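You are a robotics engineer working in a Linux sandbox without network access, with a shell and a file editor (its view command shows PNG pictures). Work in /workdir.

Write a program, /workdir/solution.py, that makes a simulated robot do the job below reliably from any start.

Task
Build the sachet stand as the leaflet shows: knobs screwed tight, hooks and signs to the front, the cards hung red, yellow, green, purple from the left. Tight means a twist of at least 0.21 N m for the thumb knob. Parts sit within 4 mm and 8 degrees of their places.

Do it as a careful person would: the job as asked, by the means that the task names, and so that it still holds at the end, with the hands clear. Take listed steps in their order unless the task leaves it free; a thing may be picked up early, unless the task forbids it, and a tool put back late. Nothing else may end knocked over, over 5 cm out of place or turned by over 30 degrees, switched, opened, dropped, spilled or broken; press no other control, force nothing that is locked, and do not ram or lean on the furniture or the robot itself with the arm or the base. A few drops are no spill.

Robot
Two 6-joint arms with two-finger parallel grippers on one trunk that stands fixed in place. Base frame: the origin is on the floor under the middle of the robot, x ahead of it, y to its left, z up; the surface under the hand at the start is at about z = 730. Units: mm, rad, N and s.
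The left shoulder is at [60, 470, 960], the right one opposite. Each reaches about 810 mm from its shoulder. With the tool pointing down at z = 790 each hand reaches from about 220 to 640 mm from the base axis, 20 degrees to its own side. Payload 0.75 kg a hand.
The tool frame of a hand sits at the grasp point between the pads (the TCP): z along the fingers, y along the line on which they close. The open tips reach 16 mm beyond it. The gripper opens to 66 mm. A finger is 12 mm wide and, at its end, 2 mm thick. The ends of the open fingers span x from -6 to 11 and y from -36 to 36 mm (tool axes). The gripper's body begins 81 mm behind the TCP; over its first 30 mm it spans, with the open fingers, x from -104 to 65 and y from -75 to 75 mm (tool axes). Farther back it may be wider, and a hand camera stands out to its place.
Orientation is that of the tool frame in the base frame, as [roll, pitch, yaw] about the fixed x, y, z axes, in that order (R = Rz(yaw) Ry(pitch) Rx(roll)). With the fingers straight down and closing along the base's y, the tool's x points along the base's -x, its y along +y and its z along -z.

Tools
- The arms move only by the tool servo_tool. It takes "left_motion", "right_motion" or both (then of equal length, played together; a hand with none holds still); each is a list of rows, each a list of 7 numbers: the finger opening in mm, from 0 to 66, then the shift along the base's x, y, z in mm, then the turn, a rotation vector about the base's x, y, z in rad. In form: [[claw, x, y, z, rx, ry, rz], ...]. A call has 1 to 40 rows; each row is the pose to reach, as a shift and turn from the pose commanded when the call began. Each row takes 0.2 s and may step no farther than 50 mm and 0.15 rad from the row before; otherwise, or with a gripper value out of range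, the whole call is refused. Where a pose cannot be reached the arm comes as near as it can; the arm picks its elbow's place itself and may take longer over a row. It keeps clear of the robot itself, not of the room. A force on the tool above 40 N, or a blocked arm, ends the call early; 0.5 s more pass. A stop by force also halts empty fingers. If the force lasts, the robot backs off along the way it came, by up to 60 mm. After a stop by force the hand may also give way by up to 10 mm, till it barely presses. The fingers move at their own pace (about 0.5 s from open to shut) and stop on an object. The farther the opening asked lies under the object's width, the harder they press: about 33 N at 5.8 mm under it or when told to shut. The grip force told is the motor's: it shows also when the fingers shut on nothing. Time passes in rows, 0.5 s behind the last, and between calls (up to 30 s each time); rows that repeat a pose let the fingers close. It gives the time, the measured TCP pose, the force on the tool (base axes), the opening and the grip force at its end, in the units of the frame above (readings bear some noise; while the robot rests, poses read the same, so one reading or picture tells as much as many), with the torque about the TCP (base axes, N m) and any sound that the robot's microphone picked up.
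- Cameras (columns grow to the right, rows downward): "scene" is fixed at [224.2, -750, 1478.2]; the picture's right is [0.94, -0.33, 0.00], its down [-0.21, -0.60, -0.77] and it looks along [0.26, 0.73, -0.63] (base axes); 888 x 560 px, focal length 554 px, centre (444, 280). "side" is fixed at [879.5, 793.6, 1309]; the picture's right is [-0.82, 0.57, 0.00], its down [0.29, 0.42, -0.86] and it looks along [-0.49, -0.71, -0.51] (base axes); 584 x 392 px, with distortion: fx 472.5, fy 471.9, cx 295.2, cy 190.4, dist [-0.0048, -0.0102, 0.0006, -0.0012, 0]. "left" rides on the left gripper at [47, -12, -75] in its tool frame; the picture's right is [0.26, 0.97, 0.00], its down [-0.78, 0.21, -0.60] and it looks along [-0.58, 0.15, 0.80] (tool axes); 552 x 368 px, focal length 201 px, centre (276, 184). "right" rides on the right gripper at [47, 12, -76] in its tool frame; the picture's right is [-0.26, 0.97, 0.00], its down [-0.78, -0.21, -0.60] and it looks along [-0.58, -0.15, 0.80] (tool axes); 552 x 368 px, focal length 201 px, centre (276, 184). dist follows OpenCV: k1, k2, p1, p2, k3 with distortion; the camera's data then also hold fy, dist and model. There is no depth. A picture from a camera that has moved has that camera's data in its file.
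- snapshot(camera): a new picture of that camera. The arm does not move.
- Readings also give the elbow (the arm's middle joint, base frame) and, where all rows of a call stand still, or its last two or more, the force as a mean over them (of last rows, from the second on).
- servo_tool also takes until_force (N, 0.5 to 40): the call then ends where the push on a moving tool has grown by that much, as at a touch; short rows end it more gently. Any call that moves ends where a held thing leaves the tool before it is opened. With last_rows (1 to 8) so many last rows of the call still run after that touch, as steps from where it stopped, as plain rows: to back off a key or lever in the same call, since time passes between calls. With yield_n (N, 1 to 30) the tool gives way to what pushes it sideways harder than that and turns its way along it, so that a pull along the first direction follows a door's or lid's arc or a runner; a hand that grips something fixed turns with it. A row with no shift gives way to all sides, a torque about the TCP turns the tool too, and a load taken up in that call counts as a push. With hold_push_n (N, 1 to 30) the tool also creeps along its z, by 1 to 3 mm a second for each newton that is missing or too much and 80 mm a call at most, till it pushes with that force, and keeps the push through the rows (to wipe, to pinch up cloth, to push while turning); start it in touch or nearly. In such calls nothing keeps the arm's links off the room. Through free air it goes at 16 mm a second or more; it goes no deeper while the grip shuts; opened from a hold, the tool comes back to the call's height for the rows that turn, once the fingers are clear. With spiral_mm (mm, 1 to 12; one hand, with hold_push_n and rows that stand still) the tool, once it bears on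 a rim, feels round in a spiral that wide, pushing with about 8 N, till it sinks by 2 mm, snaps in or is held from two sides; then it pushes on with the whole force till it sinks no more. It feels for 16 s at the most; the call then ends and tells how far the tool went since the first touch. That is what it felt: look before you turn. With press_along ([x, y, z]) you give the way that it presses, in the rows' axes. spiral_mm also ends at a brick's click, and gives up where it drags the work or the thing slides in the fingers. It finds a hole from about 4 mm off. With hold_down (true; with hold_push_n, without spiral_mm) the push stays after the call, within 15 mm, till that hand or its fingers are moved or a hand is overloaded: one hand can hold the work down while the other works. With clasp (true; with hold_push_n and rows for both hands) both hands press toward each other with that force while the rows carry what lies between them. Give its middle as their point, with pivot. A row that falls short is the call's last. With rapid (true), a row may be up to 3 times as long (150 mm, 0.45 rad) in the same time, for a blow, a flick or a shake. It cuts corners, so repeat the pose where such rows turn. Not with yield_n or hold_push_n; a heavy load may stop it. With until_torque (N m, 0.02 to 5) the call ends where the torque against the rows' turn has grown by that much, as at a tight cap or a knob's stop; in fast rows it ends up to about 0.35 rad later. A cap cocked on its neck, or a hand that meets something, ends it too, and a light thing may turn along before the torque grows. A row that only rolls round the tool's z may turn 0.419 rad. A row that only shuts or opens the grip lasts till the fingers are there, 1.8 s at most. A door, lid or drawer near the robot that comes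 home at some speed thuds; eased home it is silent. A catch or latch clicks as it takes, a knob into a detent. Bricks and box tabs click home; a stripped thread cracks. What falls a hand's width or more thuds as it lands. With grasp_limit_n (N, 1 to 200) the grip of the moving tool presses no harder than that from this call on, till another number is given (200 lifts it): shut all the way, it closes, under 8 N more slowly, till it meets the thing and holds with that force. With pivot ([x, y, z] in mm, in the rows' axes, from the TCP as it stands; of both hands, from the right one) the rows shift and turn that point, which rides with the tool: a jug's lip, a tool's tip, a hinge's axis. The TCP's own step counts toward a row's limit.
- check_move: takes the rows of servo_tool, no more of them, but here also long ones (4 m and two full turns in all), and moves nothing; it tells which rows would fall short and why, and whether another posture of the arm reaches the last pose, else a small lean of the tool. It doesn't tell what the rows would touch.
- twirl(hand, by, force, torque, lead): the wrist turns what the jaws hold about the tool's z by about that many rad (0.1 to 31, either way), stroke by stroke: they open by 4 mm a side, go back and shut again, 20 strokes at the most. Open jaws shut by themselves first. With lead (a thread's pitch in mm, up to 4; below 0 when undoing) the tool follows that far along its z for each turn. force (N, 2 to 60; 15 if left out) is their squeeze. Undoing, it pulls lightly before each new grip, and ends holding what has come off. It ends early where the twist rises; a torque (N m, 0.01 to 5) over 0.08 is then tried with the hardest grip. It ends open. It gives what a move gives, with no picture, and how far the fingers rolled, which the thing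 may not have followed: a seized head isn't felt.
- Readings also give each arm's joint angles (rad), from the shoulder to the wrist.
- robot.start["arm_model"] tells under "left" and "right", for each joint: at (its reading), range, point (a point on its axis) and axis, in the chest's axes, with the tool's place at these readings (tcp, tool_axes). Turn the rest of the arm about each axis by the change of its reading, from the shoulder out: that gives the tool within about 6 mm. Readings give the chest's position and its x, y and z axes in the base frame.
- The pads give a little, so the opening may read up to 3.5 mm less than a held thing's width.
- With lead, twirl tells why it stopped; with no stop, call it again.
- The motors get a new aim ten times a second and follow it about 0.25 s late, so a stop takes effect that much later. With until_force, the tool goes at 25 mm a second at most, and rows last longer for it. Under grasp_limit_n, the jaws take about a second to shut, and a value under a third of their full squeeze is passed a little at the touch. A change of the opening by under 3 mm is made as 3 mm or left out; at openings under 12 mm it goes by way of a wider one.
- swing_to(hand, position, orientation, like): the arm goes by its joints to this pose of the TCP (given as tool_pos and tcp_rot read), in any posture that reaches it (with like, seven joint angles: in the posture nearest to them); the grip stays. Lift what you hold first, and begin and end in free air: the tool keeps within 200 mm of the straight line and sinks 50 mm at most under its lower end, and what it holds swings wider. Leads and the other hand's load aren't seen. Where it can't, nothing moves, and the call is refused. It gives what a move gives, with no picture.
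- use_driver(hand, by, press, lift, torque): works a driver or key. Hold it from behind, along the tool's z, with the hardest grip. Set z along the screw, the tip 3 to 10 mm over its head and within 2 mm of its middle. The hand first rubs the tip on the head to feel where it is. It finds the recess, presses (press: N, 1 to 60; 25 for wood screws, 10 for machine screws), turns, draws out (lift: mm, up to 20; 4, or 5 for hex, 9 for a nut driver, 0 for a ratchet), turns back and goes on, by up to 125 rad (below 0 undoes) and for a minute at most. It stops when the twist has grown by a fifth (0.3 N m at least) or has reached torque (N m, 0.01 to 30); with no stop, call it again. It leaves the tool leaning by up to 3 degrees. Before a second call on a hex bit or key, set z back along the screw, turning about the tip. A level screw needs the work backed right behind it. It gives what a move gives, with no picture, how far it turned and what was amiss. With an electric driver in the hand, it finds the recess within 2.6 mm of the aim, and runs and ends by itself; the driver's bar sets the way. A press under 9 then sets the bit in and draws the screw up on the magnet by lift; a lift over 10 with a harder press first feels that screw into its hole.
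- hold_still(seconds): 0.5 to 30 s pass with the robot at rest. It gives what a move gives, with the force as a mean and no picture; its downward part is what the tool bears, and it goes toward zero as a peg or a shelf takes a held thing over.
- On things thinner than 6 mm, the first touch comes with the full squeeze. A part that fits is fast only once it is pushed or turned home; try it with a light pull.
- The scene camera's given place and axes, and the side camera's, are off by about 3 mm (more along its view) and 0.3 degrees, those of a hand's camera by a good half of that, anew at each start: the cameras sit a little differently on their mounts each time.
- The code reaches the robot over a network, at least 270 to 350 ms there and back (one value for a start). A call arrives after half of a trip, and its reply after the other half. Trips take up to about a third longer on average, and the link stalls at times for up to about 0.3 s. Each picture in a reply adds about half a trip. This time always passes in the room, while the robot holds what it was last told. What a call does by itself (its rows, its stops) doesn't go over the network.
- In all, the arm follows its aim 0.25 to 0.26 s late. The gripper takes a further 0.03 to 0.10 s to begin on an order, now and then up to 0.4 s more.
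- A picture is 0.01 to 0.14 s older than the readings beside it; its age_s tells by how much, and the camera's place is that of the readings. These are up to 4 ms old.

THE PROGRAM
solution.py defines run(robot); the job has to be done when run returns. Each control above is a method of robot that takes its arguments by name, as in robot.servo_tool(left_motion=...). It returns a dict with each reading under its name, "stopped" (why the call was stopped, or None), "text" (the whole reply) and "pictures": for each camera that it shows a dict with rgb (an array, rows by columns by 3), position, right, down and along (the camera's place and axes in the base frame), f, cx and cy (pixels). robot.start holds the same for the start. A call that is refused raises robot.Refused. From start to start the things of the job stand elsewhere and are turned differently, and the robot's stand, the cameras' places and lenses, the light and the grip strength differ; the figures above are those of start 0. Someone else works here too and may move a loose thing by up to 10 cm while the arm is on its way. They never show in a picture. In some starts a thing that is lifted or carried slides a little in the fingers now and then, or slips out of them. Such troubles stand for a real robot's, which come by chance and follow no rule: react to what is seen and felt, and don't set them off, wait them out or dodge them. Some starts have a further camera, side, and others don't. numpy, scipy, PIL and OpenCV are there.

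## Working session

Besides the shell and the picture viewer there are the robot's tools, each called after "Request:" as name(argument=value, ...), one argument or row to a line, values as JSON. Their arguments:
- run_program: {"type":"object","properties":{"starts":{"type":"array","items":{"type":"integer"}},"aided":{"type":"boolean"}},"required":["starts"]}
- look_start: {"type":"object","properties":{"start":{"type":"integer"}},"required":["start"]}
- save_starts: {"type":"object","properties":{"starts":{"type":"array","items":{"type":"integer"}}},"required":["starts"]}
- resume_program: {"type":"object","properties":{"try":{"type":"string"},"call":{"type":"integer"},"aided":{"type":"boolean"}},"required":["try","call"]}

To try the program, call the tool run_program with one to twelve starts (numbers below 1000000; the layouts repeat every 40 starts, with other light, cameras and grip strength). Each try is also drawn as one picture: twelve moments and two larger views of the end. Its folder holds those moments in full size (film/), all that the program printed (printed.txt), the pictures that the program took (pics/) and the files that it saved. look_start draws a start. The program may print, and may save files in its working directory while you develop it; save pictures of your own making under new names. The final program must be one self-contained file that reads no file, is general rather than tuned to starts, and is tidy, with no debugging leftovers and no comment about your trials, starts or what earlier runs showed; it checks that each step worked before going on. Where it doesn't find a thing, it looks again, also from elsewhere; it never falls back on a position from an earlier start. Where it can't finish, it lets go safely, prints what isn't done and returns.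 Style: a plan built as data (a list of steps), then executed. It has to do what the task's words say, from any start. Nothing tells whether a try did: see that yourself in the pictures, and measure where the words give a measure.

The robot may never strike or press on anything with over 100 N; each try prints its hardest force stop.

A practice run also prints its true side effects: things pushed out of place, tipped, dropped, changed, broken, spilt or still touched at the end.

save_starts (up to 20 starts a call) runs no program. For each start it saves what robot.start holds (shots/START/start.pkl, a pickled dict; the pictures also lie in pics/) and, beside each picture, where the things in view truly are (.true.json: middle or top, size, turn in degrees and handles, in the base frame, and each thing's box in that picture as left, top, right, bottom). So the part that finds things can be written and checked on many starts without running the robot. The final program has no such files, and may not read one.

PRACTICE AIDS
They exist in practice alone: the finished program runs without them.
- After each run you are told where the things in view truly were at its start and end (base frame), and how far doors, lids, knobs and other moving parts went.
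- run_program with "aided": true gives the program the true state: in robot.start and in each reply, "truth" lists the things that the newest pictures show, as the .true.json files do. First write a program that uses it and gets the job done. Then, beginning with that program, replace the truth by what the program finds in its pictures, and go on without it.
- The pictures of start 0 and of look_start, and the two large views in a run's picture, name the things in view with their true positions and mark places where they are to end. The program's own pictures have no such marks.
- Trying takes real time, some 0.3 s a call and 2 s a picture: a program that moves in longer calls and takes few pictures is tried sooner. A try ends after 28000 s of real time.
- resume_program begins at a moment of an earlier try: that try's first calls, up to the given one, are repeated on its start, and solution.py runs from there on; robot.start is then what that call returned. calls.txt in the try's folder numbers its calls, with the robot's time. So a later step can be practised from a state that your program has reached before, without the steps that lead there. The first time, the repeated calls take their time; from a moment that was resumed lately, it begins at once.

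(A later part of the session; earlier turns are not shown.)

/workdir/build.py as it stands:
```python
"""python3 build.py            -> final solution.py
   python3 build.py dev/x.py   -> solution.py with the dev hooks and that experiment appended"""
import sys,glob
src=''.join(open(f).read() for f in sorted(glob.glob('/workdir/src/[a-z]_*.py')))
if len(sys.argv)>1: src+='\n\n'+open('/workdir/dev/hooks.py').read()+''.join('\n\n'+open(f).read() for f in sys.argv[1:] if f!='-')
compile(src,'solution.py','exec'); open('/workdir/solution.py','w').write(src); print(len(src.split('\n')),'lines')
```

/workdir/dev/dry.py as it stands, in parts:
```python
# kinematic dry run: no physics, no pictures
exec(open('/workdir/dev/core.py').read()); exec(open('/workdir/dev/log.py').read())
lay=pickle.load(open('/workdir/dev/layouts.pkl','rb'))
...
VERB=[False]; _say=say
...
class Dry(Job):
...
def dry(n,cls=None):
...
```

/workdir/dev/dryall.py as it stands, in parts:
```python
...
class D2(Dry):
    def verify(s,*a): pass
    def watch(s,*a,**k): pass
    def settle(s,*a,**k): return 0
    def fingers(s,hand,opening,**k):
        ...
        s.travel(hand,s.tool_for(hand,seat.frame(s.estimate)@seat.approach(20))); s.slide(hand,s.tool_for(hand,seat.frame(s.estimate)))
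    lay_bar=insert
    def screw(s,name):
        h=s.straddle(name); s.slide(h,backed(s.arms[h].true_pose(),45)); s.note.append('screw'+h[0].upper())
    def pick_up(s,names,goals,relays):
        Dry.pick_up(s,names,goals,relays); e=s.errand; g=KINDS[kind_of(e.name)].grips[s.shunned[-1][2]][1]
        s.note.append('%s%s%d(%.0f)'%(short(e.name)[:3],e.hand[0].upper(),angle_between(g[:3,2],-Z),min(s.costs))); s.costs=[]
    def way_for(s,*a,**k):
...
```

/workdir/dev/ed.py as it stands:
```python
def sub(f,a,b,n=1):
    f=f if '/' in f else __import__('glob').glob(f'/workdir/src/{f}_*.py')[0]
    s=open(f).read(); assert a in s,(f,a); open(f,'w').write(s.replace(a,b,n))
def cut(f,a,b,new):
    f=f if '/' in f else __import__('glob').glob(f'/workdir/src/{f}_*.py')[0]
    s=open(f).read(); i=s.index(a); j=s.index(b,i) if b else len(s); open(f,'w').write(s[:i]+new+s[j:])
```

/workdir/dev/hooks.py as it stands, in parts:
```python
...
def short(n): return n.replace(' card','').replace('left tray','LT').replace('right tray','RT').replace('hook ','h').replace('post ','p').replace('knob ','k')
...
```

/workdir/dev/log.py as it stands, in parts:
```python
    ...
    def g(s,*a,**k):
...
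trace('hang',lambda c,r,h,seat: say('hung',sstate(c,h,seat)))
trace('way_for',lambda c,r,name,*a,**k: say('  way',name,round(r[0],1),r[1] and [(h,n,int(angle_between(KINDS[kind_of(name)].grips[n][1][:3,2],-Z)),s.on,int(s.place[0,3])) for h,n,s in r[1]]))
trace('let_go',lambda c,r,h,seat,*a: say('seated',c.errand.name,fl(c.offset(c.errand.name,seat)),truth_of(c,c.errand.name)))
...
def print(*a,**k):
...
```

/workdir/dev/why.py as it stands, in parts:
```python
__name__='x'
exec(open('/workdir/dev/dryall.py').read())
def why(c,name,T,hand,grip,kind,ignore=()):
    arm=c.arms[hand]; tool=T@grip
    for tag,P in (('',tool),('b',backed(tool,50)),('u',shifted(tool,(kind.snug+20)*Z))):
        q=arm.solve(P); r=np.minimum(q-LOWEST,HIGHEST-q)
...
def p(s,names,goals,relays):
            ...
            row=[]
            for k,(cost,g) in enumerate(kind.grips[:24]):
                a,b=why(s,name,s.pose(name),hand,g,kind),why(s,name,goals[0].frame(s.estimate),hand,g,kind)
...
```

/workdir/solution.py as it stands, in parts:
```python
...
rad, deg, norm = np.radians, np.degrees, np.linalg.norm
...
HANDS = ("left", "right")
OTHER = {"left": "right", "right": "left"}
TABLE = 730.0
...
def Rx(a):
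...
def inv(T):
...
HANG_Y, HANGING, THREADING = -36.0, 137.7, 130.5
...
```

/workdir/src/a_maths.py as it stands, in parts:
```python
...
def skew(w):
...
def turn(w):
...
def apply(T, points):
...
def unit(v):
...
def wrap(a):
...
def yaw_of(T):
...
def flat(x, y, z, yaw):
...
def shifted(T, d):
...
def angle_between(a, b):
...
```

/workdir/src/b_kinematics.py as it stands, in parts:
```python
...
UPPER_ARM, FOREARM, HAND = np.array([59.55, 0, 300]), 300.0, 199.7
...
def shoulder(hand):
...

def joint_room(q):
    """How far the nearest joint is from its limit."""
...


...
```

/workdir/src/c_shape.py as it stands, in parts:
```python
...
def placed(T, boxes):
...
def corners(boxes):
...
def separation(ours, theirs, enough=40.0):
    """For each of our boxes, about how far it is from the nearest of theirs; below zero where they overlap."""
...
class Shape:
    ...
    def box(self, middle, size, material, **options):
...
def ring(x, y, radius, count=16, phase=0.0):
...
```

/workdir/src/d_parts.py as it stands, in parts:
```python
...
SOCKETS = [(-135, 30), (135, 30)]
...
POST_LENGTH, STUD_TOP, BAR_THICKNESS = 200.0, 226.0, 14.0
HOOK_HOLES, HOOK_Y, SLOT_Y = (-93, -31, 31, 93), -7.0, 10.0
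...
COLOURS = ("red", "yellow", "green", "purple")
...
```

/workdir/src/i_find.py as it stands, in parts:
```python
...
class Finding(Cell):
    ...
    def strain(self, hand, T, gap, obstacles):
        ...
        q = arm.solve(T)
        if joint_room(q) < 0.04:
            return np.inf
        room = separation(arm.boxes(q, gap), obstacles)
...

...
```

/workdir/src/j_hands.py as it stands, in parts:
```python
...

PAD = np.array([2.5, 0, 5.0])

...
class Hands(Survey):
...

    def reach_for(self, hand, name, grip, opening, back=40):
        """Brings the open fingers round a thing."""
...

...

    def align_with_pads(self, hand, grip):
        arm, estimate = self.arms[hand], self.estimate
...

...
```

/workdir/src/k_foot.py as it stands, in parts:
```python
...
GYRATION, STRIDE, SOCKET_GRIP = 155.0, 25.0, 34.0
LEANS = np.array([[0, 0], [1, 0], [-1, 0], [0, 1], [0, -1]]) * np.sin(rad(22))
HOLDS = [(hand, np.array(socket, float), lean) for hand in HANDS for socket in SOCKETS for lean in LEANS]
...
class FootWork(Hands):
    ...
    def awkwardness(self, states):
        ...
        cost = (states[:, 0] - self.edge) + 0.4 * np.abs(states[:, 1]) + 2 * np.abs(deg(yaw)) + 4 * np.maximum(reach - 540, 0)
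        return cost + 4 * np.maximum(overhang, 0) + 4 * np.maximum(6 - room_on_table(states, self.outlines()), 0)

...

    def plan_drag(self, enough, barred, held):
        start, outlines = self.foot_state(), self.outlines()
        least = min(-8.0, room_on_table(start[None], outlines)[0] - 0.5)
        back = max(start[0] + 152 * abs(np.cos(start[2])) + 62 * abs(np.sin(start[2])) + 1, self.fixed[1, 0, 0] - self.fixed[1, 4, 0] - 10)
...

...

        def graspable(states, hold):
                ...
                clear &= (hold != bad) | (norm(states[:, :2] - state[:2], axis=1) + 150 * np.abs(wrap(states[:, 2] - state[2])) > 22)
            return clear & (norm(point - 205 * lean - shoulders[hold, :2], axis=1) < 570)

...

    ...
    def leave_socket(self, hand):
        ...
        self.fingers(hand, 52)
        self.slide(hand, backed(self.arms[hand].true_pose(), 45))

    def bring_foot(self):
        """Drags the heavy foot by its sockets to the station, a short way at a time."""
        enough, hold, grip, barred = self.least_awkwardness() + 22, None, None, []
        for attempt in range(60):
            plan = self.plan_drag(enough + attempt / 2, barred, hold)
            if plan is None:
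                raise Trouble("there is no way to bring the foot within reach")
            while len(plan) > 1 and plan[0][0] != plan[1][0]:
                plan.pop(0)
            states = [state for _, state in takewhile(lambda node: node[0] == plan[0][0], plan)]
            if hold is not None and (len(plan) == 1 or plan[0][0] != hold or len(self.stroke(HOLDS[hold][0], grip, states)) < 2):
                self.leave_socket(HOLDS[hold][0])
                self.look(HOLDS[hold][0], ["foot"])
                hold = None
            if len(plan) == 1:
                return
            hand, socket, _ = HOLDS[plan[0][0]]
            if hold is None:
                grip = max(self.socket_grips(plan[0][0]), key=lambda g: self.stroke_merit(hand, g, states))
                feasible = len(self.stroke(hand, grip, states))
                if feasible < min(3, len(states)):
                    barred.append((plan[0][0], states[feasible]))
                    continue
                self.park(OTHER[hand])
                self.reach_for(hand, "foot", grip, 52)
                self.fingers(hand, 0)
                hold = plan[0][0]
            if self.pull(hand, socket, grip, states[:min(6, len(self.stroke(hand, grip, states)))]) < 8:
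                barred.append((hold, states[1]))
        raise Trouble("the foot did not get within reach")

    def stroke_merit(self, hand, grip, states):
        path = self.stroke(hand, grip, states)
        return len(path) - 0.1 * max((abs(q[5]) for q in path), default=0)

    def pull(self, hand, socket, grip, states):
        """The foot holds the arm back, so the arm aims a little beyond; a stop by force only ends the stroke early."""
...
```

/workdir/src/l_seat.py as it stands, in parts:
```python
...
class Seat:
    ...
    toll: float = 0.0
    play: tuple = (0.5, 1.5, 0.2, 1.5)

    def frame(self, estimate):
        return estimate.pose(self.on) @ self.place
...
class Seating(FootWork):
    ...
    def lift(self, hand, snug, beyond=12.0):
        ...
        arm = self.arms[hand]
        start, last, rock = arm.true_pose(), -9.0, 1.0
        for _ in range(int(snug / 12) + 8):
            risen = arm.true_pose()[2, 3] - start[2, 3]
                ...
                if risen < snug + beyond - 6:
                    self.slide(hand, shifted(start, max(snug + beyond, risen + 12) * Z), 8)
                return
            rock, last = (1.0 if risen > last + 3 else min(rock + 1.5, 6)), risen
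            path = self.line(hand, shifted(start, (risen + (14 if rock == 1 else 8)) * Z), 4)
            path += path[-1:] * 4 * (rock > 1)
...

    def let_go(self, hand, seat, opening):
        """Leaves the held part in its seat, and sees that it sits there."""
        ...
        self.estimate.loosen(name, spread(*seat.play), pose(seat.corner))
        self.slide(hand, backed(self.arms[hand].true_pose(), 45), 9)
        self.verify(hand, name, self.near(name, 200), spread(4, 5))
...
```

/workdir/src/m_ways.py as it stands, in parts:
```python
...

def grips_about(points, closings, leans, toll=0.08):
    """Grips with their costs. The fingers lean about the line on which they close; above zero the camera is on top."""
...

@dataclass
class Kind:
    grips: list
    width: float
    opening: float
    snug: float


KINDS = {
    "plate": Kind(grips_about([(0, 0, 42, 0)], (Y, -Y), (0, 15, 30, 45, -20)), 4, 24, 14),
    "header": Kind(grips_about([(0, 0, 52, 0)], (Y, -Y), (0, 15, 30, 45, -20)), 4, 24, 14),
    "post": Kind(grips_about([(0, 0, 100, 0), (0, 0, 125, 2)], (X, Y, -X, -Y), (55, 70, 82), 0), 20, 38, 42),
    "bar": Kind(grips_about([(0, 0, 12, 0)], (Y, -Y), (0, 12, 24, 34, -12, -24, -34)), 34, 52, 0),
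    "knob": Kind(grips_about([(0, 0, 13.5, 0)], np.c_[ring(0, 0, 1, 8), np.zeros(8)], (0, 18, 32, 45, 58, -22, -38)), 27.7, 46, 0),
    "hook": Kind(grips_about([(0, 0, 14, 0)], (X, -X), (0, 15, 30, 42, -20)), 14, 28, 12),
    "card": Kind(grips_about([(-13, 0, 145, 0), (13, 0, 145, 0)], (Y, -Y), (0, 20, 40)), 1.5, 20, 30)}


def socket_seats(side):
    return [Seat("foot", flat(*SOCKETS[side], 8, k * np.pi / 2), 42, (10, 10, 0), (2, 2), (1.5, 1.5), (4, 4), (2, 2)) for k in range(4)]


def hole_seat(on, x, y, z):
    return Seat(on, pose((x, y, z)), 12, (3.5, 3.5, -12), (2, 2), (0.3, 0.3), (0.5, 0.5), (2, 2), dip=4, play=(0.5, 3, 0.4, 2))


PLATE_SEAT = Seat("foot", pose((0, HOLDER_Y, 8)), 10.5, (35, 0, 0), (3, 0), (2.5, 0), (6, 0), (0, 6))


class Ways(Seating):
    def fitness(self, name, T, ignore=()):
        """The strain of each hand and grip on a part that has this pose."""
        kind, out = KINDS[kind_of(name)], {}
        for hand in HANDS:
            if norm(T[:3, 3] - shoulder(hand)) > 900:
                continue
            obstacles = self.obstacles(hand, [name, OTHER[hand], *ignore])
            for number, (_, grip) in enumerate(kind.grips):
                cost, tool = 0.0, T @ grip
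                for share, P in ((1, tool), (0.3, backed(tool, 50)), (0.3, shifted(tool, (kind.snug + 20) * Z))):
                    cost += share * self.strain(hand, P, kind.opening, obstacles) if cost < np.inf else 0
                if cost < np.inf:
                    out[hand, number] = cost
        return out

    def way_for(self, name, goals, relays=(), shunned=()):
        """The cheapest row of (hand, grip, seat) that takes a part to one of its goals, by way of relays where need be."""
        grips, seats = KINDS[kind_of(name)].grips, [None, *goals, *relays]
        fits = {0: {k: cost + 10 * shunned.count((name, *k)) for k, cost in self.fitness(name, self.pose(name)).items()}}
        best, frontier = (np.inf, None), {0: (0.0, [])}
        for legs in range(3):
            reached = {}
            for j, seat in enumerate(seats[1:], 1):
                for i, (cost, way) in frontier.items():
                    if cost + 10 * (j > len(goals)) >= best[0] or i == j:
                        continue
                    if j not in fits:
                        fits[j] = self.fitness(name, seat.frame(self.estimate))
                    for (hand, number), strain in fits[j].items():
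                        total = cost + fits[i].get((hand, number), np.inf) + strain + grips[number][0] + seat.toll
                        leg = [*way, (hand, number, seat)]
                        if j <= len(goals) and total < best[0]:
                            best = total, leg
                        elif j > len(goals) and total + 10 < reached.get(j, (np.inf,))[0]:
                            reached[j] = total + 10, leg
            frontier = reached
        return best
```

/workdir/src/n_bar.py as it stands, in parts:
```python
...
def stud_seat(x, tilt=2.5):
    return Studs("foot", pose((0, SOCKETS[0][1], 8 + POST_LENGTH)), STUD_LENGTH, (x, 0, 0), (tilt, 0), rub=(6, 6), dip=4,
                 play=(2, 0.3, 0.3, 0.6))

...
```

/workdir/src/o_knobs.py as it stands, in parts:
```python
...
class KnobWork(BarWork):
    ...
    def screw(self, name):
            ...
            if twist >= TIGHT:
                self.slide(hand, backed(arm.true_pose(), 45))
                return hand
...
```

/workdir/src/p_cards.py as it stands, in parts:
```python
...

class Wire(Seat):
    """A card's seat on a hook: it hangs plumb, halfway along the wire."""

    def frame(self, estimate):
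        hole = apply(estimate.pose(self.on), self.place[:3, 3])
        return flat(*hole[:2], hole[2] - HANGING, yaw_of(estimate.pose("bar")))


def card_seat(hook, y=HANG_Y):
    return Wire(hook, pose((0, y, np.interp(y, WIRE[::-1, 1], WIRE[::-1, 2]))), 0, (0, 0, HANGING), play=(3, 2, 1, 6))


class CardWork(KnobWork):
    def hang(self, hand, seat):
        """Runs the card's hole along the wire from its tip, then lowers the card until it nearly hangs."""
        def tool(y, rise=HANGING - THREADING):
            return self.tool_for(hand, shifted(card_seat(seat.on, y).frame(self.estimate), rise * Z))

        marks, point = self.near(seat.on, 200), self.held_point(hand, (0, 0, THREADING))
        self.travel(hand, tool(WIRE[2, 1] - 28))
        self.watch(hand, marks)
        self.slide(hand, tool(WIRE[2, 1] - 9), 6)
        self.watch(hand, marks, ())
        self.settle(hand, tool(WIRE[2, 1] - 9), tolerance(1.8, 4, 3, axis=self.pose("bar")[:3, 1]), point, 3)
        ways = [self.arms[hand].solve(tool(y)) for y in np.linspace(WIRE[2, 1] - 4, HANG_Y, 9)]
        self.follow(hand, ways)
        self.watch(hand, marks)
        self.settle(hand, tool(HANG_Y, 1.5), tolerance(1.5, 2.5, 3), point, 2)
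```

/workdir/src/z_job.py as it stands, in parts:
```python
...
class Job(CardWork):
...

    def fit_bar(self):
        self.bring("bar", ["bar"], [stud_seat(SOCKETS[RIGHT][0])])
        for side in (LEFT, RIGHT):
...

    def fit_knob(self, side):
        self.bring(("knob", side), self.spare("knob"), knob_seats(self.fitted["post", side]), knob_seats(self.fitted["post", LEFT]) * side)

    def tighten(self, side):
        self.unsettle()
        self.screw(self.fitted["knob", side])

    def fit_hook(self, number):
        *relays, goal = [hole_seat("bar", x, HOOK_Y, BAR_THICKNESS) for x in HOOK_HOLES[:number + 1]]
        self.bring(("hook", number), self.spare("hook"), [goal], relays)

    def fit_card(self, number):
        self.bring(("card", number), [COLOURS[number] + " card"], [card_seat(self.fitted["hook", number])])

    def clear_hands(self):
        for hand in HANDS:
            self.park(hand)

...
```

```bash
cd /workdir; python3 - <<'E'
exec(open('/workdir/dev/ed.py').read())
sub('b','''def joint_room(q):''','''def within_reach(hand, T, reach=592.0):
    """The pose itself, or one that is as much nearer the shoulder as the arm's length asks."""
    w = T[:3, 3] - HAND * T[:3, 2] - shoulder(hand)
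    return shifted(T, min(np.sqrt(max(reach ** 2 - w[2] ** 2, 0)) - norm(w[:2]), 0) * unit(w * [1, 1, 0]))


def joint_room(q):''')
cut('j','    def reach_for(','    def align_with_pads','''    def reach_for(self, hand, name, grip, opening):
        """Brings the open fingers round a thing."""
        arm = self.arms[hand]
        arm.opening = opening
        self.travel(hand, within_reach(hand, backed(self.pose(name) @ grip, 2 * STANDOFF)))
        self.verify(hand, name, self.near(name), spread(10, 2, 1, 6))
        self.slide(hand, backed(self.pose(name) @ grip, STANDOFF))
        self.look(hand, self.near(name))
        self.settle(hand, backed(self.pose(name) @ grip, STANDOFF), tolerance(2, 5, 2, axis=arm.true_pose()[:3, 2]), PAD, 2)
        self.slide(hand, self.pose(name) @ grip, 8)
        self.settle(hand, self.pose(name) @ grip, tolerance(1.3, 1.5, 2, axis=arm.true_pose()[:3, 2]), PAD, 3)

    def back_off(self, hand):
        """Draws the open fingers straight back from a thing, and then a little farther."""
        start = self.arms[hand].true_pose()
        far = self.arms[hand].solve(within_reach(hand, backed(start, 1.8 * STANDOFF)))
        path = self.line(hand, backed(start, STANDOFF), 9)
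        self.follow(hand, path + list(np.linspace(path[-1], far, 3)[1:]) * bool(joint_room(far) > 0))

    def take(self, hand, name, grip, kind):
        """Closes the fingers on a thing; from then on it rides with the tool, flat between the pads."""
        arm, estimate = self.arms[hand], self.estimate
        self.reach_for(hand, name, grip.skew @ grip.pose, kind.opening + 2 * norm((grip.skew @ grip.pose - grip.pose)[:3, 3]))
        self.fingers(hand, 0)
        if not max(kind.width - 3.6, 0.4 * kind.width) < arm.gap < kind.width + 2.5:
            raise Lost(name, "is not between the fingers")
        estimate.frames[name].base = estimate.frames[name].base @ grip.skew
        estimate.attach(name, arm.tool)
        arm.held, arm.grasp = name, arm.gap
        self.align_with_pads(hand, grip.pose)

''')
sub('j','PAD = np.array([2.5, 0, 5.0])','PAD, STANDOFF = np.array([2.5, 0, 5.0]), 27.0')
sub('k','self.slide(hand, backed(self.arms[hand].true_pose(), 45))','self.back_off(hand)')
sub('o','self.slide(hand, backed(arm.true_pose(), 45))','self.back_off(hand)')
sub('l','self.slide(hand, backed(self.arms[hand].true_pose(), 45), 9)','self.back_off(hand)')
sub('l','''    play: tuple = (0.5, 1.5, 0.2, 1.5)
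''','''    play: tuple = (0.5, 1.5, 0.2, 1.5)
    skill: str = "insert"
''')
sub('l','''        start, last, rock = arm.true_pose(), -9.0, 1.0
''','''        start, last, rock, up = arm.true_pose(), -9.0, 1.0, self.pose(arm.held)[:3, 2]
        up = up if snug and angle_between(up, Z) < 6 else Z
''')
sub('l','self.slide(hand, shifted(start, max(snug + beyond, risen + 12) * Z), 8)','''clear = self.line(hand, shifted(start, max(snug + 6, risen + 6) * up), 8)
                    far = arm.solve(within_reach(hand, shifted(start, max(snug + beyond, risen + 12) * up), 600))
                    self.follow(hand, clear + [far] * bool(joint_room(far) > 0))''')
sub('l','(14 if rock == 1 else 8)) * Z), 4)','(14 if rock == 1 else 8)) * up), 4)')
sub('l','''    def let_go(''','''    def set_down(self, hand, seat):
        """Lowers the held part onto a flat place until it bears on it."""
        arm = self.arms[hand]
        self.travel(hand, self.tool_for(hand, seat.frame(self.estimate) @ seat.approach(20)))
        self.watch(hand, self.near(arm.held))
        self.urge(hand, self.line(hand, self.tool_for(hand, seat.frame(self.estimate) @ seat.approach(-2)), 4))
        self.rest(hand)

    def let_go(''')
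cut('m','def grips_about','def socket_seats','''@dataclass
class Grip:
    """The tool's pose on a part. Taking the part may tip it by the skew."""
    cost: float
    pose: np.ndarray
    skew: np.ndarray = field(default_factory=pose)


def grips_about(points, closings, leans, toll=0.08, short=0.0):
    """The fingers lean about the line on which they close, above zero with the camera on top, and stop short of a point."""
    return [Grip(toll * abs(lean) + 3 * (lean < 0) + extra, backed(grip_at(point, closing, turn(rad(lean) * closing) @ -Z), short))
            for *point, extra in points for closing in closings for lean in leans]


@dataclass
class Kind:
    grips: list
    width: float
    opening: float
    snug: float


CARD_GRIPS = grips_about([(-13, 0, 145, 0), (13, 0, 145, 0)], (Y, -Y), (0, 20, 32, 44))
KINDS = {
    "plate": Kind(grips_about([(0, 0, 42, 0)], (Y, -Y), (0, 15, 30, 45, -20)), 4, 24, 14),
    "header": Kind(grips_about([(0, 0, 52, 0)], (Y, -Y), (0, 15, 30, 45, -20)), 4, 24, 14),
    "post": Kind(grips_about([(0, 0, 100, 0), (0, 0, 125, 2)], (X, Y, -X, -Y), (55, 70, 82), 0), 20, 38, 42),
    "bar": Kind(grips_about([(0, 0, 12, 0), (0, 0, 15, 4), (-30, 0, 13, 6), (30, 0, 13, 6), (-60, 0, 13, 18), (60, 0, 13, 18)],
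                            (Y, -Y), (0, 12, 24, 34, -12, -24, -34)), 34, 52, 0),
    "knob": Kind(grips_about([(0, 0, 13.5, 0)], np.c_[ring(0, 0, 1, 8), np.zeros(8)], (0, 18, 32, 45, 58, -22, -38)), 27.7, 46, 0),
    "hook": Kind(grips_about([(0, 0, 14, 0)], (X, -X), (0, 15, 30, 42, -20))
                 + grips_about([(0, 0, 10, 20)], (Y, -Y), (0, 25, 42, -25, -44), short=13.5), 14, 28, 12),
    "card": Kind(CARD_GRIPS + [Grip(grip.cost + 12, grip.pose, pose(R=Rx(rad(3)))) for grip in CARD_GRIPS], 1.5, 20, 30)}


''')
cut('m','class Ways(',None,'''class Ways(Seating):
    def free_places(self, name, count=150):
        """Seats on the table and on the trays where a part stands clear of everything else."""
        trays, seats = [(inv(self.pose(n)), SHAPES[n].boxes[0]) for n in ("left tray", "right tray")], []
        obstacles, boxes = np.concatenate([self.surroundings(name), self.fixed]), SHAPES[name].boxes.copy()
        boxes[:, 4] += [10, 10, -1.5]
        for x, y, yaw in self.random.uniform((self.edge + 45, -500, -np.pi), (600, 600, np.pi), (4000, 3)):
            raised = any(np.all(np.abs(apply(back, (x, y, 0)) - box[0])[:2] < box[4, :2] - 30) for back, box in trays)
            T = flat(x, y, TABLE + 8 * raised - corners(SHAPES[name].boxes)[..., 2].min(), yaw)
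            if len(seats) < count and separation(placed(T, boxes), obstacles, 1).min() > 0:
                seats.append(Seat("left tray", inv(self.pose("left tray")) @ T, 0, toll=8, play=(3, 5, 3, 3), skill="set_down"))
        return seats

    def fitness(self, name, T, free, holds, taking):
        """The strain of each of these (hand, grip) on a part between one pose and another, where it has come free."""
        kind, out = KINDS[kind_of(name)], {}
        obstacles = {hand: self.obstacles(hand, [name, OTHER[hand]]) for hand in HANDS}
        for hand, number in holds:
            grip = kind.grips[number]
            held, cost = grip.skew @ grip.pose if taking else grip.pose, 0.0
            for share, tool in ((1, T @ held), (0.3, backed(T @ held, STANDOFF + 3)), (0.3, free @ held)):
                cost += share * self.strain(hand, tool, kind.opening, obstacles[hand]) if cost < np.inf else 0
            if cost < np.inf:
                out[hand, number] = cost
        return out

    def way_for(self, name, free, goals, relays, shunned):
        """The cheapest row of (hand, grip, seat) that takes a part to one of its goals, by way of a relay if that is better."""
        def at(seat, holds):
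            T = seat.frame(self.estimate)
            return self.fitness(name, T, T @ seat.approach(22, 0, 0), holds, False)

        def cheapest(first, second, seat):
            legs = [(first[hold] + strain + grips[hold[1]].cost + seat.toll, [(*hold, seat)]) for hold, strain in second.items() if hold in first]
            return min(legs, key=cost_of, default=(np.inf, []))

        grips, cost_of = KINDS[kind_of(name)].grips, lambda way: way[0]
        every = [(hand, number) for hand in HANDS for number in range(len(grips))]
        start = {hold: cost + 10 * shunned.count((name, *hold)) for hold, cost in self.fitness(name, self.pose(name), free, every, True).items()}
        ends = [(seat, at(seat, every)) for seat in goals]
        best = min((cheapest(start, end, seat) for seat, end in ends), key=cost_of)
        for relay in relays(name) if best[0] > 14 else ():
            there = cheapest(start, at(relay, start), relay)
            if there[0] + 10 < best[0]:
                again = at(relay, {hold for _, end in ends for hold in end})
                onward = min((cheapest(again, end, seat) for seat, end in ends), key=cost_of)
                best = min(best, (there[0] + 10 + onward[0], there[1] + onward[1]), key=cost_of)
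        return best
''')
sub('n','play=(2, 0.3, 0.3, 0.6))','play=(2, 0.3, 0.3, 0.6), skill="lay_bar")')
cut('p','class Wire(',None,'''class Wire(Seat):
    """A card's seat on a hook: it hangs plumb, halfway along the wire."""

    def frame(self, estimate):
        hole = apply(estimate.pose(self.on), self.place[:3, 3])
        return flat(*hole[:2], hole[2] - HANGING, yaw_of(estimate.pose("bar")))

    def approach(self, height, *_):
        return pose((0, WIRE[2, 1] - HANG_Y - height - 6, WIRE[2, 2] - WIRE[1, 2] + HANGING - THREADING))


def card_seat(hook, y=HANG_Y):
    place = pose((0, y, np.interp(y, WIRE[::-1, 1], WIRE[::-1, 2])))
    return Wire(hook, place, 0, (0, 0, HANGING), play=(3, 2, 1, 6), skill="hang")


class CardWork(KnobWork):
    def on_wire(self, hand, hook, y, rise=HANGING - THREADING):
        """The tool's pose with the held card at that place along a hook's wire, raised so that the wire is in mid hole."""
        return self.tool_for(hand, shifted(card_seat(hook, y).frame(self.estimate), rise * Z))

    def hang(self, hand, seat):
        """Runs the card's hole along the wire from its tip, then lowers the card until it nearly hangs."""
        hook, tip, marks, point = seat.on, WIRE[2, 1], self.near(seat.on, 200), self.held_point(hand, (0, 0, THREADING))
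        self.travel(hand, self.on_wire(hand, hook, tip - 28))
        self.watch(hand, marks)
        self.slide(hand, self.on_wire(hand, hook, tip - 9), 6)
        self.watch(hand, marks, ())
        self.settle(hand, self.on_wire(hand, hook, tip - 9), tolerance(1.8, 4, 3, axis=self.pose("bar")[:3, 1]), point, 3)
        self.follow(hand, [self.arms[hand].solve(self.on_wire(hand, hook, y)) for y in np.linspace(tip - 4, HANG_Y, 9)])
        self.watch(hand, marks)
        self.settle(hand, self.on_wire(hand, hook, HANG_Y, 1.5), tolerance(1.5, 2.5, 3), point, 2)

    def unhang(self, hand, hook):
        now = apply(self.estimate.relative(self.arms[hand].held, hook), (0, 0, THREADING))[1]
        places = np.r_[now, np.arange(now, WIRE[2, 1] - 28, -5)]
        self.follow(hand, [self.arms[hand].solve(self.on_wire(hand, hook, y)) for y in places])
''')
cut('z','    def pick_up(','    def fit_bar(','''    def hook_under(self, name):
        parent = self.estimate.frames[name].parent
        return parent if parent and kind_of(parent) == "hook" else None

    def freed(self, name):
        """The pose in which a part has come free of where it is."""
        if self.hook_under(name):
            return self.pose(name) @ card_seat(self.hook_under(name)).approach(22)
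        return shifted(self.pose(name), (KINDS[kind_of(name)].snug + 8) * Z)

    def pick_up(self, names, goals, relays):
        ways = {n: self.way_for(n, self.freed(n), goals, relays, self.shunned) for n in ([self.errand.name] if self.errand else names)}
        name = min(ways, key=lambda n: ways[n][0])
        if ways[name][0] == np.inf:
            raise Trouble(f"no hand can take the {name} to its place")
        ((hand, number, seat), *later), kind, hook = ways[name][1], KINDS[kind_of(name)], self.hook_under(name)
        self.errand = Errand(name, hand, seat, not later)
        self.shunned.append((name, hand, number))
        self.park(OTHER[hand])
        self.unsettle()
        self.take(hand, name, kind.grips[number], kind)
        if hook:
            self.unhang(hand, hook)
        else:
            self.lift(hand, kind.snug, 25)

    def bring(self, role, names, goals, relays=lambda name: ()):
        """Takes one of these parts to one of the goals. It goes on from wherever an earlier attempt left the part."""
        for _ in range(6):
            if len(self.free_hands()) == 2:
                self.pick_up(names, goals, relays)
            errand = self.errand
            self.unsettle()
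            getattr(self, errand.seat.skill)(errand.hand, errand.seat)
            self.let_go(errand.hand, errand.seat, KINDS[kind_of(errand.name)].opening)
            self.shunned = []
            if errand.last:
                self.fitted[role], self.errand = errand.name, None
                return
        raise Trouble(f"the {self.errand.name} does not get to its place")

    def vacant(self, seats):
        """Those of the seats that hold no part."""
        parts = np.array([self.pose(n)[:3, 3] for n in self.things() if n not in BASES])
        return [seat for seat in seats if norm(parts - seat.frame(self.estimate)[:3, 3], axis=1).min() > 14]

    def fit_sign(self, name):
        self.bring(name, [name], [SIGN_SEATS[name]])

    def fit_post(self, side):
        self.bring(("post", side), self.spare("post"), socket_seats(side), lambda name: self.vacant(socket_seats(LEFT) * side))

''')
sub('z','[stud_seat(SOCKETS[RIGHT][0])])','[stud_seat(SOCKETS[RIGHT][0])], self.free_places)')
cut('z','    def fit_knob(','    def tighten(','''    def fit_knob(self, side):
        stud = knob_seats(self.fitted["post", LEFT])[::2] * side
        self.bring(("knob", side), self.spare("knob"), knob_seats(self.fitted["post", side])[::2], lambda name: self.vacant(stud))

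''')
cut('z','    def fit_hook(','    def clear_hands(','''    def fit_hook(self, number):
        *holes, goal = [hole_seat("bar", x, HOOK_Y, BAR_THICKNESS) for x in HOOK_HOLES[:number + 1]]
        holes += [hole_seat("left tray", *guess.base[:3, 3]) for guess in HOOK_RACK]
        self.bring(("hook", number), self.spare("hook"), [goal], lambda name: self.vacant(holes))

    def fit_card(self, number):
        goal, *hooks = [card_seat(self.fitted["hook", n]) for n in range(number, 4)]
        self.bring(("card", number), [COLOURS[number] + " card"], [goal], lambda name: self.vacant(hooks))

''')
sub('k','return cost + 4 * np.maximum(overhang, 0)','''hooks = np.array([self.pose(n)[:2, 3] for n in self.things() if "hook" in n])
        cost += 1.5 * np.maximum(100 - (np.abs(studs[:, :, None] - hooks) * [0.7, 1]).max(3).min((1, 2)), 0)
        return cost + 4 * np.maximum(np.maximum(overhang, TRUNK_FRONT + 102 - states[:, 0]), 0)''')
sub('/workdir/dev/log.py',"grips[n][1][:3,2]","grips[n].pose[:3,2]")
sub('/workdir/dev/dryall.py',"grips[s.shunned[-1][2]][1]","grips[s.shunned[-1][2]].pose")
sub('/workdir/dev/dryall.py',"    lay_bar=insert\n","    lay_bar=insert\n    def lift(s,hand,snug,beyond=12): s.slide(hand,shifted(s.arms[hand].true_pose(),max(snug-3.5,0.1)*Z)); Dry.lift(s,hand,3.5*(snug>0),beyond)\n")
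sub('/workdir/dev/dryall.py',"""s.note.append('%s%s%d(%.0f)'%(short(e.name)[:3],e.hand[0].upper(),angle_between(g[:3,2],-Z),min(s.costs)))""","""s.note.append('%s%s%d%s(%.0f)'%(short(e.name)[:3],e.hand[0].upper(),angle_between(g[:3,2],-Z),'*'*(KINDS[kind_of(e.name)].grips[s.shunned[-1][2]].cost>9)+'^'*(e.seat.on=='left tray'),min(s.costs)))""")
sub('/workdir/dev/why.py',"for k,(cost,g) in enumerate(kind.grips[:24]):","for k,g in enumerate(G.pose for G in kind.grips[:28]):")
sub('/workdir/dev/why.py',"backed(tool,50)","backed(tool,30)")
E
(python3 dev/dryall.py -v 4 5 8 16 18 19 23 39 > /tmp/d0.txt 2>&1 &  python3 dev/dryall.py -v 26 27 28 34 37 38 14 > /tmp/d1.txt 2>&1; wait); sort -n /tmp/d0.txt /tmp/d1.txt | sed -E 's/\(([0-9])\)//g; s/ screwR| screwL//g'
```

```text
4 41s foot(364,-191,-91) plaR0 p1L55(10) p1R55 p2L55 barL24*^(85) barR34*(29) k2L32(19) k2R18 k1L38(22) h4R42(18) h3L0^(31) h3R42(19) h2L0^(31) h2R42(19) h1L0^(31) h1R42(19) redR0 yelR20 greR0 purR0 heaR0  
5 19s foot(312,-174,-88) plaR0 p1L55(10) p1R55 p2L55 barL34*(26) k2L18(14) k2R0 k1L32 h1L42(32) FAIL ['put a hook into hole 4: the left arm does not reach there']
8 41s foot(310,-75,-91) plaR0 p1L70 p2L55 barL34(19) k2L0(13) k2R32 k1L18 h1L42(16) h1R0 h2L42(16) h2R0 h3L42 h4L15 redR20 yelR0 greR0 purR0 heaR0  
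14 47s foot(314,-23,-88) plaR0 p1L55 p2L55 barL12 k2L0(14) k2R45 k1L18 h3L15(19) h3R15 h1L42 h2L42 h4L0 redR20 yelR0 greR0 purR0 heaR15  
16 34s foot(372,-49,-85) plaR0 p2L70(11) p1L70 barL24(13) k2L0(14) k2R45 k1L32 h4L15(18) h4R42 h2L42(19) h2R30 h3L42 h1L42 redR20 yelR0 greR20 purR0 heaR30  
18 32s foot(363,-80,-86) plaR0 p2L55(10) p2R55 p1L70 barL34(23) k2L18(16) k2R32 k1L32 h4L30(19) h4R30 h1L42(19) h1R30 h2L42(12) h3L42 redR20 yelR0 greR0 purR0 heaR15  
19 30s foot(363,-58,-90) plaR0 p2L70(12) p2R55 p1L70 barL0^(24) barL34 k2L18(16) k2R45 k1L32 h1L42(18) h1R15 h2L42(18) h2R15 h3L42 h4L15 redR20 yelR0 greR20 purR0 heaR15  
23 31s foot(361,-77,-90) plaR0 p1L70(12) p1R55 p2L70 barL34(23) k2L32(18) k2R32 k1L32 h4L30(19) h4R42 h1L42(20) h1R42 h2L42 h3L42 redR32 yelR0 greR32 purR0 heaR15  
26 28s foot(292,-13,-96) plaR0 p1L55 p2L55 barL12 k1L45 k2L0 h4L0(17) h4R30 h3L0(16) h3L30 h2L0 h1L0 redR32 yelR0 greR0 purR0 heaR15  
27 31s foot(372,-71,-88) plaR0 p1L55(10) p1R55 p2L55 barL0^(25) barL34 k2L18(16) k2R45 k1L32 h4L30(19) h4R42 h1L42(20) h1R42 h2L42 h3L42 redR20 yelR0 greR20 purR0 heaR15  
28 25s foot(351,-47,-89) plaR0 p1L70 p2L70 barL24(10) k2L18(16) k2R45 k1L18 h1L42(19) h1R15 h2L42(19) h2R15 h3L42 h4L15 redR20*(22) yelR0*(24) greR32*(22) purR0*(20) heaR15  
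34 16s foot(361,-27,-86) plaR0 p2L70 p1L70(16) barL12*(14) k2L0(14) k2R45 k1L18 h4L42(19) h4R30 h3L42(18) FAIL ['put a hook into hole 3: the left arm does not reach there']
37 6s  FAIL ['bring the foot within reach: the foot did not get within reach']
38 41s foot(353,-83,-90) plaR0 p1L55(10) p1R55 p2L55 barL34(23) k2L18(15) k2R32 k1L32 h3L30(19) h3R30 h1L42(19) h1R30 h2L42 h4L42(11) redR20 yelR0 greR0 purR0 heaR15  
39 22s foot(312,37,-92) plaR0 p1L55 p2L55 barL0 k2L32 k1L0 h3L42 h4L0(10) h1L0 h2L0 redR32 yelR20 greR0 purR0 heaR30  
```

```bash
cd /workdir; python3 - <<'E'
exec(open('/workdir/dev/ed.py').read())
sub('i','''        if joint_room(q) < 0.04:
            return np.inf''','''        if joint_room(q) < 0.04 or q[2] < 0.42:
            return np.inf''')
sub('m','seat.approach(22, 0, 0)','seat.approach(22)')
sub('k','cost += 1.5 * np.maximum(100 -','cost += np.maximum(95 -')
E
cat > /tmp/t4.py <<'E'
__name__='x'
exec(open('/workdir/dev/dryall.py').read())
for n in map(int,sys.argv[1:]):
    c=dry(n,D2); c.note=[]; VERB[0]=True
    print(n,'edge',c.edge,'least',c.least_awkwardness(),[o.round().tolist() for o in c.outlines()])
    try: c.bring_foot()
    except Trouble as e: print(e)
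E
python3 /tmp/t4.py 9 32 37 | cut -c1-200 | awk '{k=$1$2$3$4$5$6$7$8; if (k!=p) print; p=k}' | head -50
```

```text
9 edge 254.12598564395898 least 124.27751425004966 [[[332.0, 329.0], [328.0, 69.0], [627.0, 63.0], [632.0, 323.0]], [[311.0, -285.0], [279.0, -543.0], [577.0, -580.0], [609.0, -322.0]]]
[0 0] foot (524.0 -112.0 730.0 | 0.0 0.0 91.0) [(10, 12), (16, 12), (13, 11), (18, 10)]
[0 0] pulled 121 (377.1 -217.2 769.0 | 180.0 0.0 -20.3) gap 31.0 sq 0 F [-0. -0.  0.]
[0 0] foot (454.4 -101.8 730.0 | 0.0 0.0 69.7) [(10, 6), (16, 13), (12, 14), (16, 10)]
[0 0] pulled 129 (251.4 -186.9 769.0 | 180.0 -0.0 -40.2) gap 31.0 sq 0 F [-0. -0.  0.]
[0 0] foot (363.3 -104.7 730.0 | 0.0 0.0 49.8) [(16, 14), (13, 11), (18, 10)]
[0 0] pulled 112 (513.2 -54.7 769.6 | -180.0 22.0 -149.1) gap 31.0 sq 0 F [-0. -0.  0.]
[0 0] foot (412.3 -149.9 730.0 | 0.0 0.0 30.9) [(16, 8), (13, 9), (18, 11), (0, 1)]
[0 0] pulled 123 (601.9 -140.1 769.6 | -180.0 22.0 -170.1) gap 31.0 sq 0 F [-0. -0.  0.]
[0 0] foot (473.6 -192.8 730.0 | 0.0 0.0 9.9) [(16, 1), (13, 12), (18, 12)]
[0 0] pulled 34 (614.3 -169.9 767.7 | 180.0 -22.0 5.3) gap 31.0 sq 0 F [-0. -0.  0.]
[0 0] foot (486.8 -211.9 730.0 | 0.0 0.0 5.3) [(13, 12), (18, 12)]
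[0 0] pulled 124 (303.1 -79.3 769.6 | 180.0 22.0 -101.8) gap 31.0 sq 0 F [-0. -0.  0.]
[0 0] foot (429.0 -136.7 730.0 | 0.0 0.0 -11.8) [(13, 7), (18, 12)]
[0 0] pulled 119 (366.8 21.8 769.6 | -180.0 22.0 -123.2) gap 31.0 sq 0 F [-0. -0.  0.]
[0 0] foot (463.2 -77.5 730.0 | 0.0 0.0 -33.2) [(13, 1), (18, 12)]
[0 0] pulled 34 (396.3 38.8 769.6 | -180.0 22.0 -127.6) gap 31.0 sq 0 F [-0. -0.  0.]
[0 0] foot (484.6 -67.8 730.0 | 0.0 0.0 -37.6) [(13, 17), (18, 12)]
[0 0] pulled 129 (366.7 -87.2 769.6 | 180.0 22.0 -108.6) gap 31.0 sq 0 F [-0. -0.  0.]
[0 0] foot (484.9 -159.2 730.0 | 0.0 0.0 -18.6) [(13, 6), (18, 12)]
[0 0] pulled 114 (396.2 23.0 769.6 | -180.0 22.0 -127.1) gap 31.0 sq 0 F [-0. -0.  0.]
[0 0] foot (485.6 -82.7 730.0 | 0.0 0.0 -37.1) [(13, 2), (18, 13)]
[0 0] pulled 18 (383.7 35.3 769.6 | -180.0 22.0 -126.0) gap 31.0 sq 0 F [-0. -0.  0.]
[0 0] foot (475.1 -68.6 730.0 | 0.0 0.0 -36.0) [(13, 2), (18, 14)]
[0 0] pulled 18 (366.7 39.8 769.6 | -180.0 22.0 -124.1) gap 31.0 sq 0 F [-0. -0.  0.]
[0 0] foot (461.4 -61.1 730.0 | 0.0 0.0 -34.1) [(18, 13), (0, 1)]
[0 0] pulled 119 (526.8 -212.9 769.6 | 180.0 22.0 -145.5) gap 31.0 sq 0 F [-0. -0.  0.]
[0 0] foot (425.3 -118.8 730.0 | 0.0 0.0 -55.5) [(18, 7), (0, 1)]
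[0 0] pulled 129 (400.8 -242.5 769.6 | -180.0 22.0 -164.8) gap 31.0 sq 0 F [-0. -0.  0.]
[0 0] foot (336.0 -120.3 730.0 | 0.0 0.0 -74.8) [(18, 2), (0, 1)]
[0 0] pulled 42 (362.1 -259.5 769.6 | -180.0 22.0 -171.0) gap 31.0 sq 0 F [-0. -0.  0.]
[0 0] foot (311.0 -131.0 730.0 | 0.0 0.0 -81.0) [(0, 2)]
[0 0] pulled 42 (361.5 9.2 769.0 | -180.0 -0.0 92.8) gap 31.0 sq 0 F [ 1. -2.  0.]
[0 0] foot (338.0 -124.6 730.0 | 0.0 0.0 -87.2) [(15, 1)]
[0 0] pulled 34 (347.5 -241.1 769.0 | -180.0 -0.0 179.5) gap 31.0 sq 0 F [-0. -0.  0.]
[0 0] foot (316.1 -105.8 730.0 | 0.0 0.0 -90.5) [(15, 0)]
32 edge 292 least 134.0 [[[344.0, 283.0], [362.0, 23.0], [662.0, 44.0], [643.0, 304.0]], [[360.0, -341.0], [369.0, -600.0], [668.0, -590.0], [659.0, -330.0]]]
[0 0] foot (512.0 -120.0 730.0 | 0.0 0.0 -23.0) [(10, 4), (18, 8), (10, 4), (15, 6)]
[0 0] pulled 98 (311.7 4.7 769.0 | 180.0 -0.0 -109.8) gap 31.0 sq 0 F [-1. -0. -1.]
[0 0] foot (427.7 -71.5 730.0 | 0.0 0.0 -19.8) None
there is no way to bring the foot within reach
37 edge 291.75098679282223 least 83.17358426549686 [[[362.0, 435.0], [335.0, 176.0], [634.0, 145.0], [661.0, 403.0]], [[321.0, -186.0], [317.0, -446.0], [617.0, -451.0], [621.0, -191.0]]]
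[0 0] foot (498.0 -18.0 730.0 | 0.0 0.0 26.0) [(4, 9), (6, 4), (0, 22), (18, 8)]
[0 0] pulled 123 (295.3 51.6 769.6 | -180.0 22.0 97.0) gap 31.0 sq 0 F [ 0. -0.  1.]
[0 0] foot (432.8 38.6 730.0 | 0.0 0.0 7.0) [(4, 4), (6, 4), (0, 2), (6, 1), (18, 5), (0, 4), (17, 4)]
[0 0] pulled 92 (290.5 143.6 769.6 | -180.0 22.0 81.5) gap 31.0 sq 0 F [ 0. -0.  1.]
[0 0] foot (419.7 94.5 730.0 | 0.0 0.0 -8.5) [(6, 4), (0, 31), (18, 9)]
[0 0] pulled 109 (503.5 9.8 769.6 | 180.0 22.0 155.4) gap 31.0 sq 0 F [ 0. -0.  1.]
[0 0] foot (367.9 38.8 730.0 | 0.0 0.0 -24.6) [(0, 2), (6, 1), (0, 7), (18, 9)]
[0 0] pulled 57 (272.2 176.6 769.0 | 180.0 -0.0 147.4) gap 31.0 sq 0 F [ 0. -0.  1.]
```

```bash
cd /workdir; python3 - <<'E'
exec(open('/workdir/dev/ed.py').read())
sub('k','np.sin(rad(22))','np.sin(rad(30))')
sub('k','axis=1) < 570)','axis=1) < 580)')
sub('k','def plan_drag(self, enough, barred, held):','def plan_drag(self, enough, barred, held, nudge):')
sub('k','least = min(-8.0,','least = min(-nudge,')
cut('k','    def bring_foot(','    def stroke_merit','''    def bring_foot(self):
        """Drags the heavy foot by its sockets to the station, a short way at a time."""
        enough, hold, grip, barred, plan = self.least_awkwardness() + 22, None, None, [], None
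        for attempt in range(60):
            now = self.foot_state()
            if not plan or norm(now[:2] - plan[0][1][:2]) + 150 * abs(wrap(now[2] - plan[0][1][2])) > 14:
                plan = self.plan_drag(enough + attempt, barred, hold, 8) or self.plan_drag(enough + attempt + 40, barred, hold, 18)
            if plan is None:
                raise Trouble("there is no way to bring the foot within reach")
            while len(plan) > 1 and plan[0][0] != plan[1][0]:
                plan.pop(0)
            states = [now] + [state for _, state in takewhile(lambda node: node[0] == plan[0][0], plan[1:])]
            if hold is not None and (len(plan) == 1 or plan[0][0] != hold or len(self.stroke(HOLDS[hold][0], grip, states)) < 2):
                self.leave_socket(HOLDS[hold][0])
                hold = None
            if len(plan) == 1:
                return
            hand, socket, _ = HOLDS[plan[0][0]]
            if hold is None:
                grip = max(self.socket_grips(plan[0][0]), key=lambda g: self.stroke_merit(hand, g, states))
                feasible = len(self.stroke(hand, grip, states))
                if feasible < min(3, len(states)):
                    barred, plan = barred + [(plan[0][0], states[feasible])], None
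                    continue
                self.park(OTHER[hand])
                self.reach_for(hand, "foot", grip, 52)
                if not 27 < self.fingers(hand, 0) < 36:
                    raise Lost("foot", "is not between the fingers")
                hold = plan[0][0]
            count = min(6, len(self.stroke(hand, grip, states)))
            plan = plan[max(count - 1, 0):]
            if count < 2 or self.pull(hand, socket, grip, states[:count]) < 8:
                barred, plan = barred + [(hold, states[1])], None
        raise Trouble("the foot did not get within reach")

''')
sub('k','''        self.back_off(hand)
''','''        self.back_off(hand)
        self.estimate.loosen("foot", spread(1, 0, 0, 0.5))
        self.look(hand, self.near("foot", 450))
''')
E
cat > dev/dryfoot.py <<'E'
__name__='x'
exec(open('/workdir/dev/dryall.py').read())
for n in map(int,sys.argv[1:]):
    c=dry(n,D2); c.note=[]; t=time.time(); cnt={'reach_for':0,'pull':0,'plan_drag':0}
    for k in cnt:
        def f(*a,k=k): cnt[k]+=1; return getattr(D2,k)(c,*a)
        setattr(c,k,f)
    l=c.least_awkwardness(); e=''
    try: c.bring_foot()
    except Trouble as x: e=x
    print(n,'g%d p%d n%d'%tuple(cnt.values()),'%.0fs'%(time.time()-t),'(%.0f,%.0f,%.0f)'%(*c.foot_state()[:2],deg(c.foot_state()[2])),'+%.0f'%(c.awkwardness(c.foot_state()[None])[0]-l),e,flush=True)
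E
(python3 dev/dryfoot.py $(seq 0 2 39) > /tmp/d0.txt 2>&1 &  python3 dev/dryfoot.py $(seq 1 2 39) > /tmp/d1.txt 2>&1; wait); sort -n /tmp/d0.txt /tmp/d1.txt | paste - - 
```

```text
0 g4 p6 n1 1s (293,-21,-90) +39 	1 g4 p5 n1 1s (353,-8,-89) +28 
2 g2 p5 n1 0s (318,1,-90) +34 	3 g4 p6 n2 1s (327,-50,-95) +32 
4 g4 p6 n3 1s (346,-184,-90) +30 	5 g2 p4 n1 1s (306,-149,-88) +23 
6 g6 p7 n1 1s (349,8,-91) +42 	7 g2 p7 n1 1s (350,14,-89) +23 
8 g3 p6 n2 1s (300,-63,-91) +48 	9 g4 p10 n1 1s (311,-127,-90) +19 
10 g6 p9 n4 2s (326,-64,-90) +14 	11 g2 p5 n1 1s (279,-58,-90) +2 
12 g5 p7 n1 1s (320,-62,-87) +36 	13 g5 p6 n2 1s (307,-58,-86) +36 
14 g4 p6 n1 1s (298,-37,-91) +44 	15 g5 p6 n6 2s (314,-122,-93) +44 
16 g2 p7 n1 1s (355,-49,-89) +12 	17 g6 p12 n3 2s (317,-11,-91) +5 
18 g4 p9 n2 1s (355,-92,-86) +54 	19 g2 p6 n1 1s (349,-54,-89) +26 
20 g5 p8 n1 1s (328,16,-90) +33 	21 g2 p3 n1 0s (333,-56,-89) +7 
22 g4 p6 n1 1s (360,24,-92) +11 	23 g4 p10 n1 1s (351,-76,-88) +36 
24 g1 p1 n1 0s (276,-114,-91) +13 	25 g1 p2 n1 0s (337,-9,-90) +9 
26 g5 p11 n3 3s (294,6,-98) +30 	27 g4 p6 n2 1s (349,-74,-88) +47 
28 g4 p8 n2 2s (352,-22,-91) +15 	29 g2 p3 n1 0s (288,1,-91) +8 
30 g4 p7 n1 1s (347,-9,-91) +19 	31 g4 p7 n1 1s (343,-22,-90) +35 
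32 g4 p6 n2 1s (365,-189,-92) +61 	33 g4 p8 n1 1s (314,25,-91) +31 
34 g4 p6 n1 1s (368,-26,-90) +15 	35 g7 p9 n2 1s (367,-57,-90) +14 
36 g2 p3 n1 0s (328,-21,-89) +11 	37 g5 p9 n2 1s (349,-30,-87) +62 
38 g1 p2 n1 0s (349,-74,-92) +32 	39 g5 p6 n3 1s (305,42,-94) +41 
```

```bash
cd /workdir; python3 - <<'E'
exec(open('/workdir/dev/ed.py').read())
sub('k','if not plan or norm(now[:2]','if not plan or len(plan) == 1 or norm(now[:2]')
sub('/workdir/dev/dryall.py',"    def verify(s,*a): pass\n","    def verify(s,*a): pass\n    def urge(s,hand,path,*a): s.follow(hand,path if s.arms[hand].held else path[:-1])\n")
E
(python3 dev/dryall.py -v $(seq 0 2 39) > /tmp/d0.txt 2>&1 &  python3 dev/dryall.py -v $(seq 1 2 39) > /tmp/d1.txt 2>&1; wait); sort -n /tmp/d0.txt /tmp/d1.txt | sed -E 's/ screwR| screwL//g; s/ [a-z0-9]+[LR][0-9]+\((1?[0-9])\)//g'
```

```text
0 27s foot(297,-21,-90)  
1 26s foot(355,-4,-89)  
2 36s foot(320,-3,-90)  
3 25s foot(302,-27,-91)  
4 45s foot(351,-183,-90) barL0*^(88) barR24(20) k1L38(22) h3L0^(31) h2L0^(31) h1L0^(31)  
5 37s foot(310,-152,-88) barL34*(25) h1L42(20) h2L42(21) h3L42(22) h4L0^(20)  
6 28s foot(353,10,-91)  
7 23s foot(354,16,-89)  
8 36s foot(321,-85,-93) barL34(20)  
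9 29s foot(315,-124,-90) barL24*(28) h4L0^(16)  
10 31s foot(312,-32,-92)  
11 26s foot(282,-60,-90)  
12 26s foot(324,-62,-87)  
13 30s foot(306,-53,-89)  
14 29s foot(302,-35,-91)  
15 23s foot(300,-109,-90) h4L15^(17)  
16 26s foot(357,-53,-89)  
17 23s foot(308,5,-91)  
18 34s foot(357,-74,-91) barL34(23)  
19 26s foot(353,-54,-89) barL0^(24)  
20 20s foot(324,17,-90)  
21 28s foot(337,-56,-89)  
22 16s foot(364,24,-92)  
23 26s foot(355,-76,-88) barL34(23)  
24 32s foot(280,-114,-91) h4L15(20)  
25 27s foot(341,-6,-90)  
26 20s foot(293,3,-95)  
27 29s foot(360,-74,-87) barL0^(25)  
28 21s foot(358,-14,-90) h1L42(20) redR32*(23) yelR0*(35) greR32*(22) purR0*(20)  
29 22s foot(293,1,-91)  
30 26s foot(352,-9,-91)  
31 20s foot(347,-22,-90)  
32 17s foot(363,-174,-87) k2L32(21) FAIL ['lay the cross bar on the posts: no hand can take the bar to its place', 'set the left knob on its stud: no hand can take the knob 1 to its place']
33 35s foot(318,27,-91)  
34 28s foot(371,-22,-90) barL24(23) h4L42(20)  
35 35s foot(356,-58,-89)  
36 32s foot(333,-21,-89)  
37 33s foot(361,-8,-91) barL24(22)  
38 32s foot(351,-78,-92) barL34(23) h1L42(20)  
39 29s foot(312,34,-93)  
```

```bash
cd /workdir; python3 build.py dev/log.py
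```

```text
2663 lines
```

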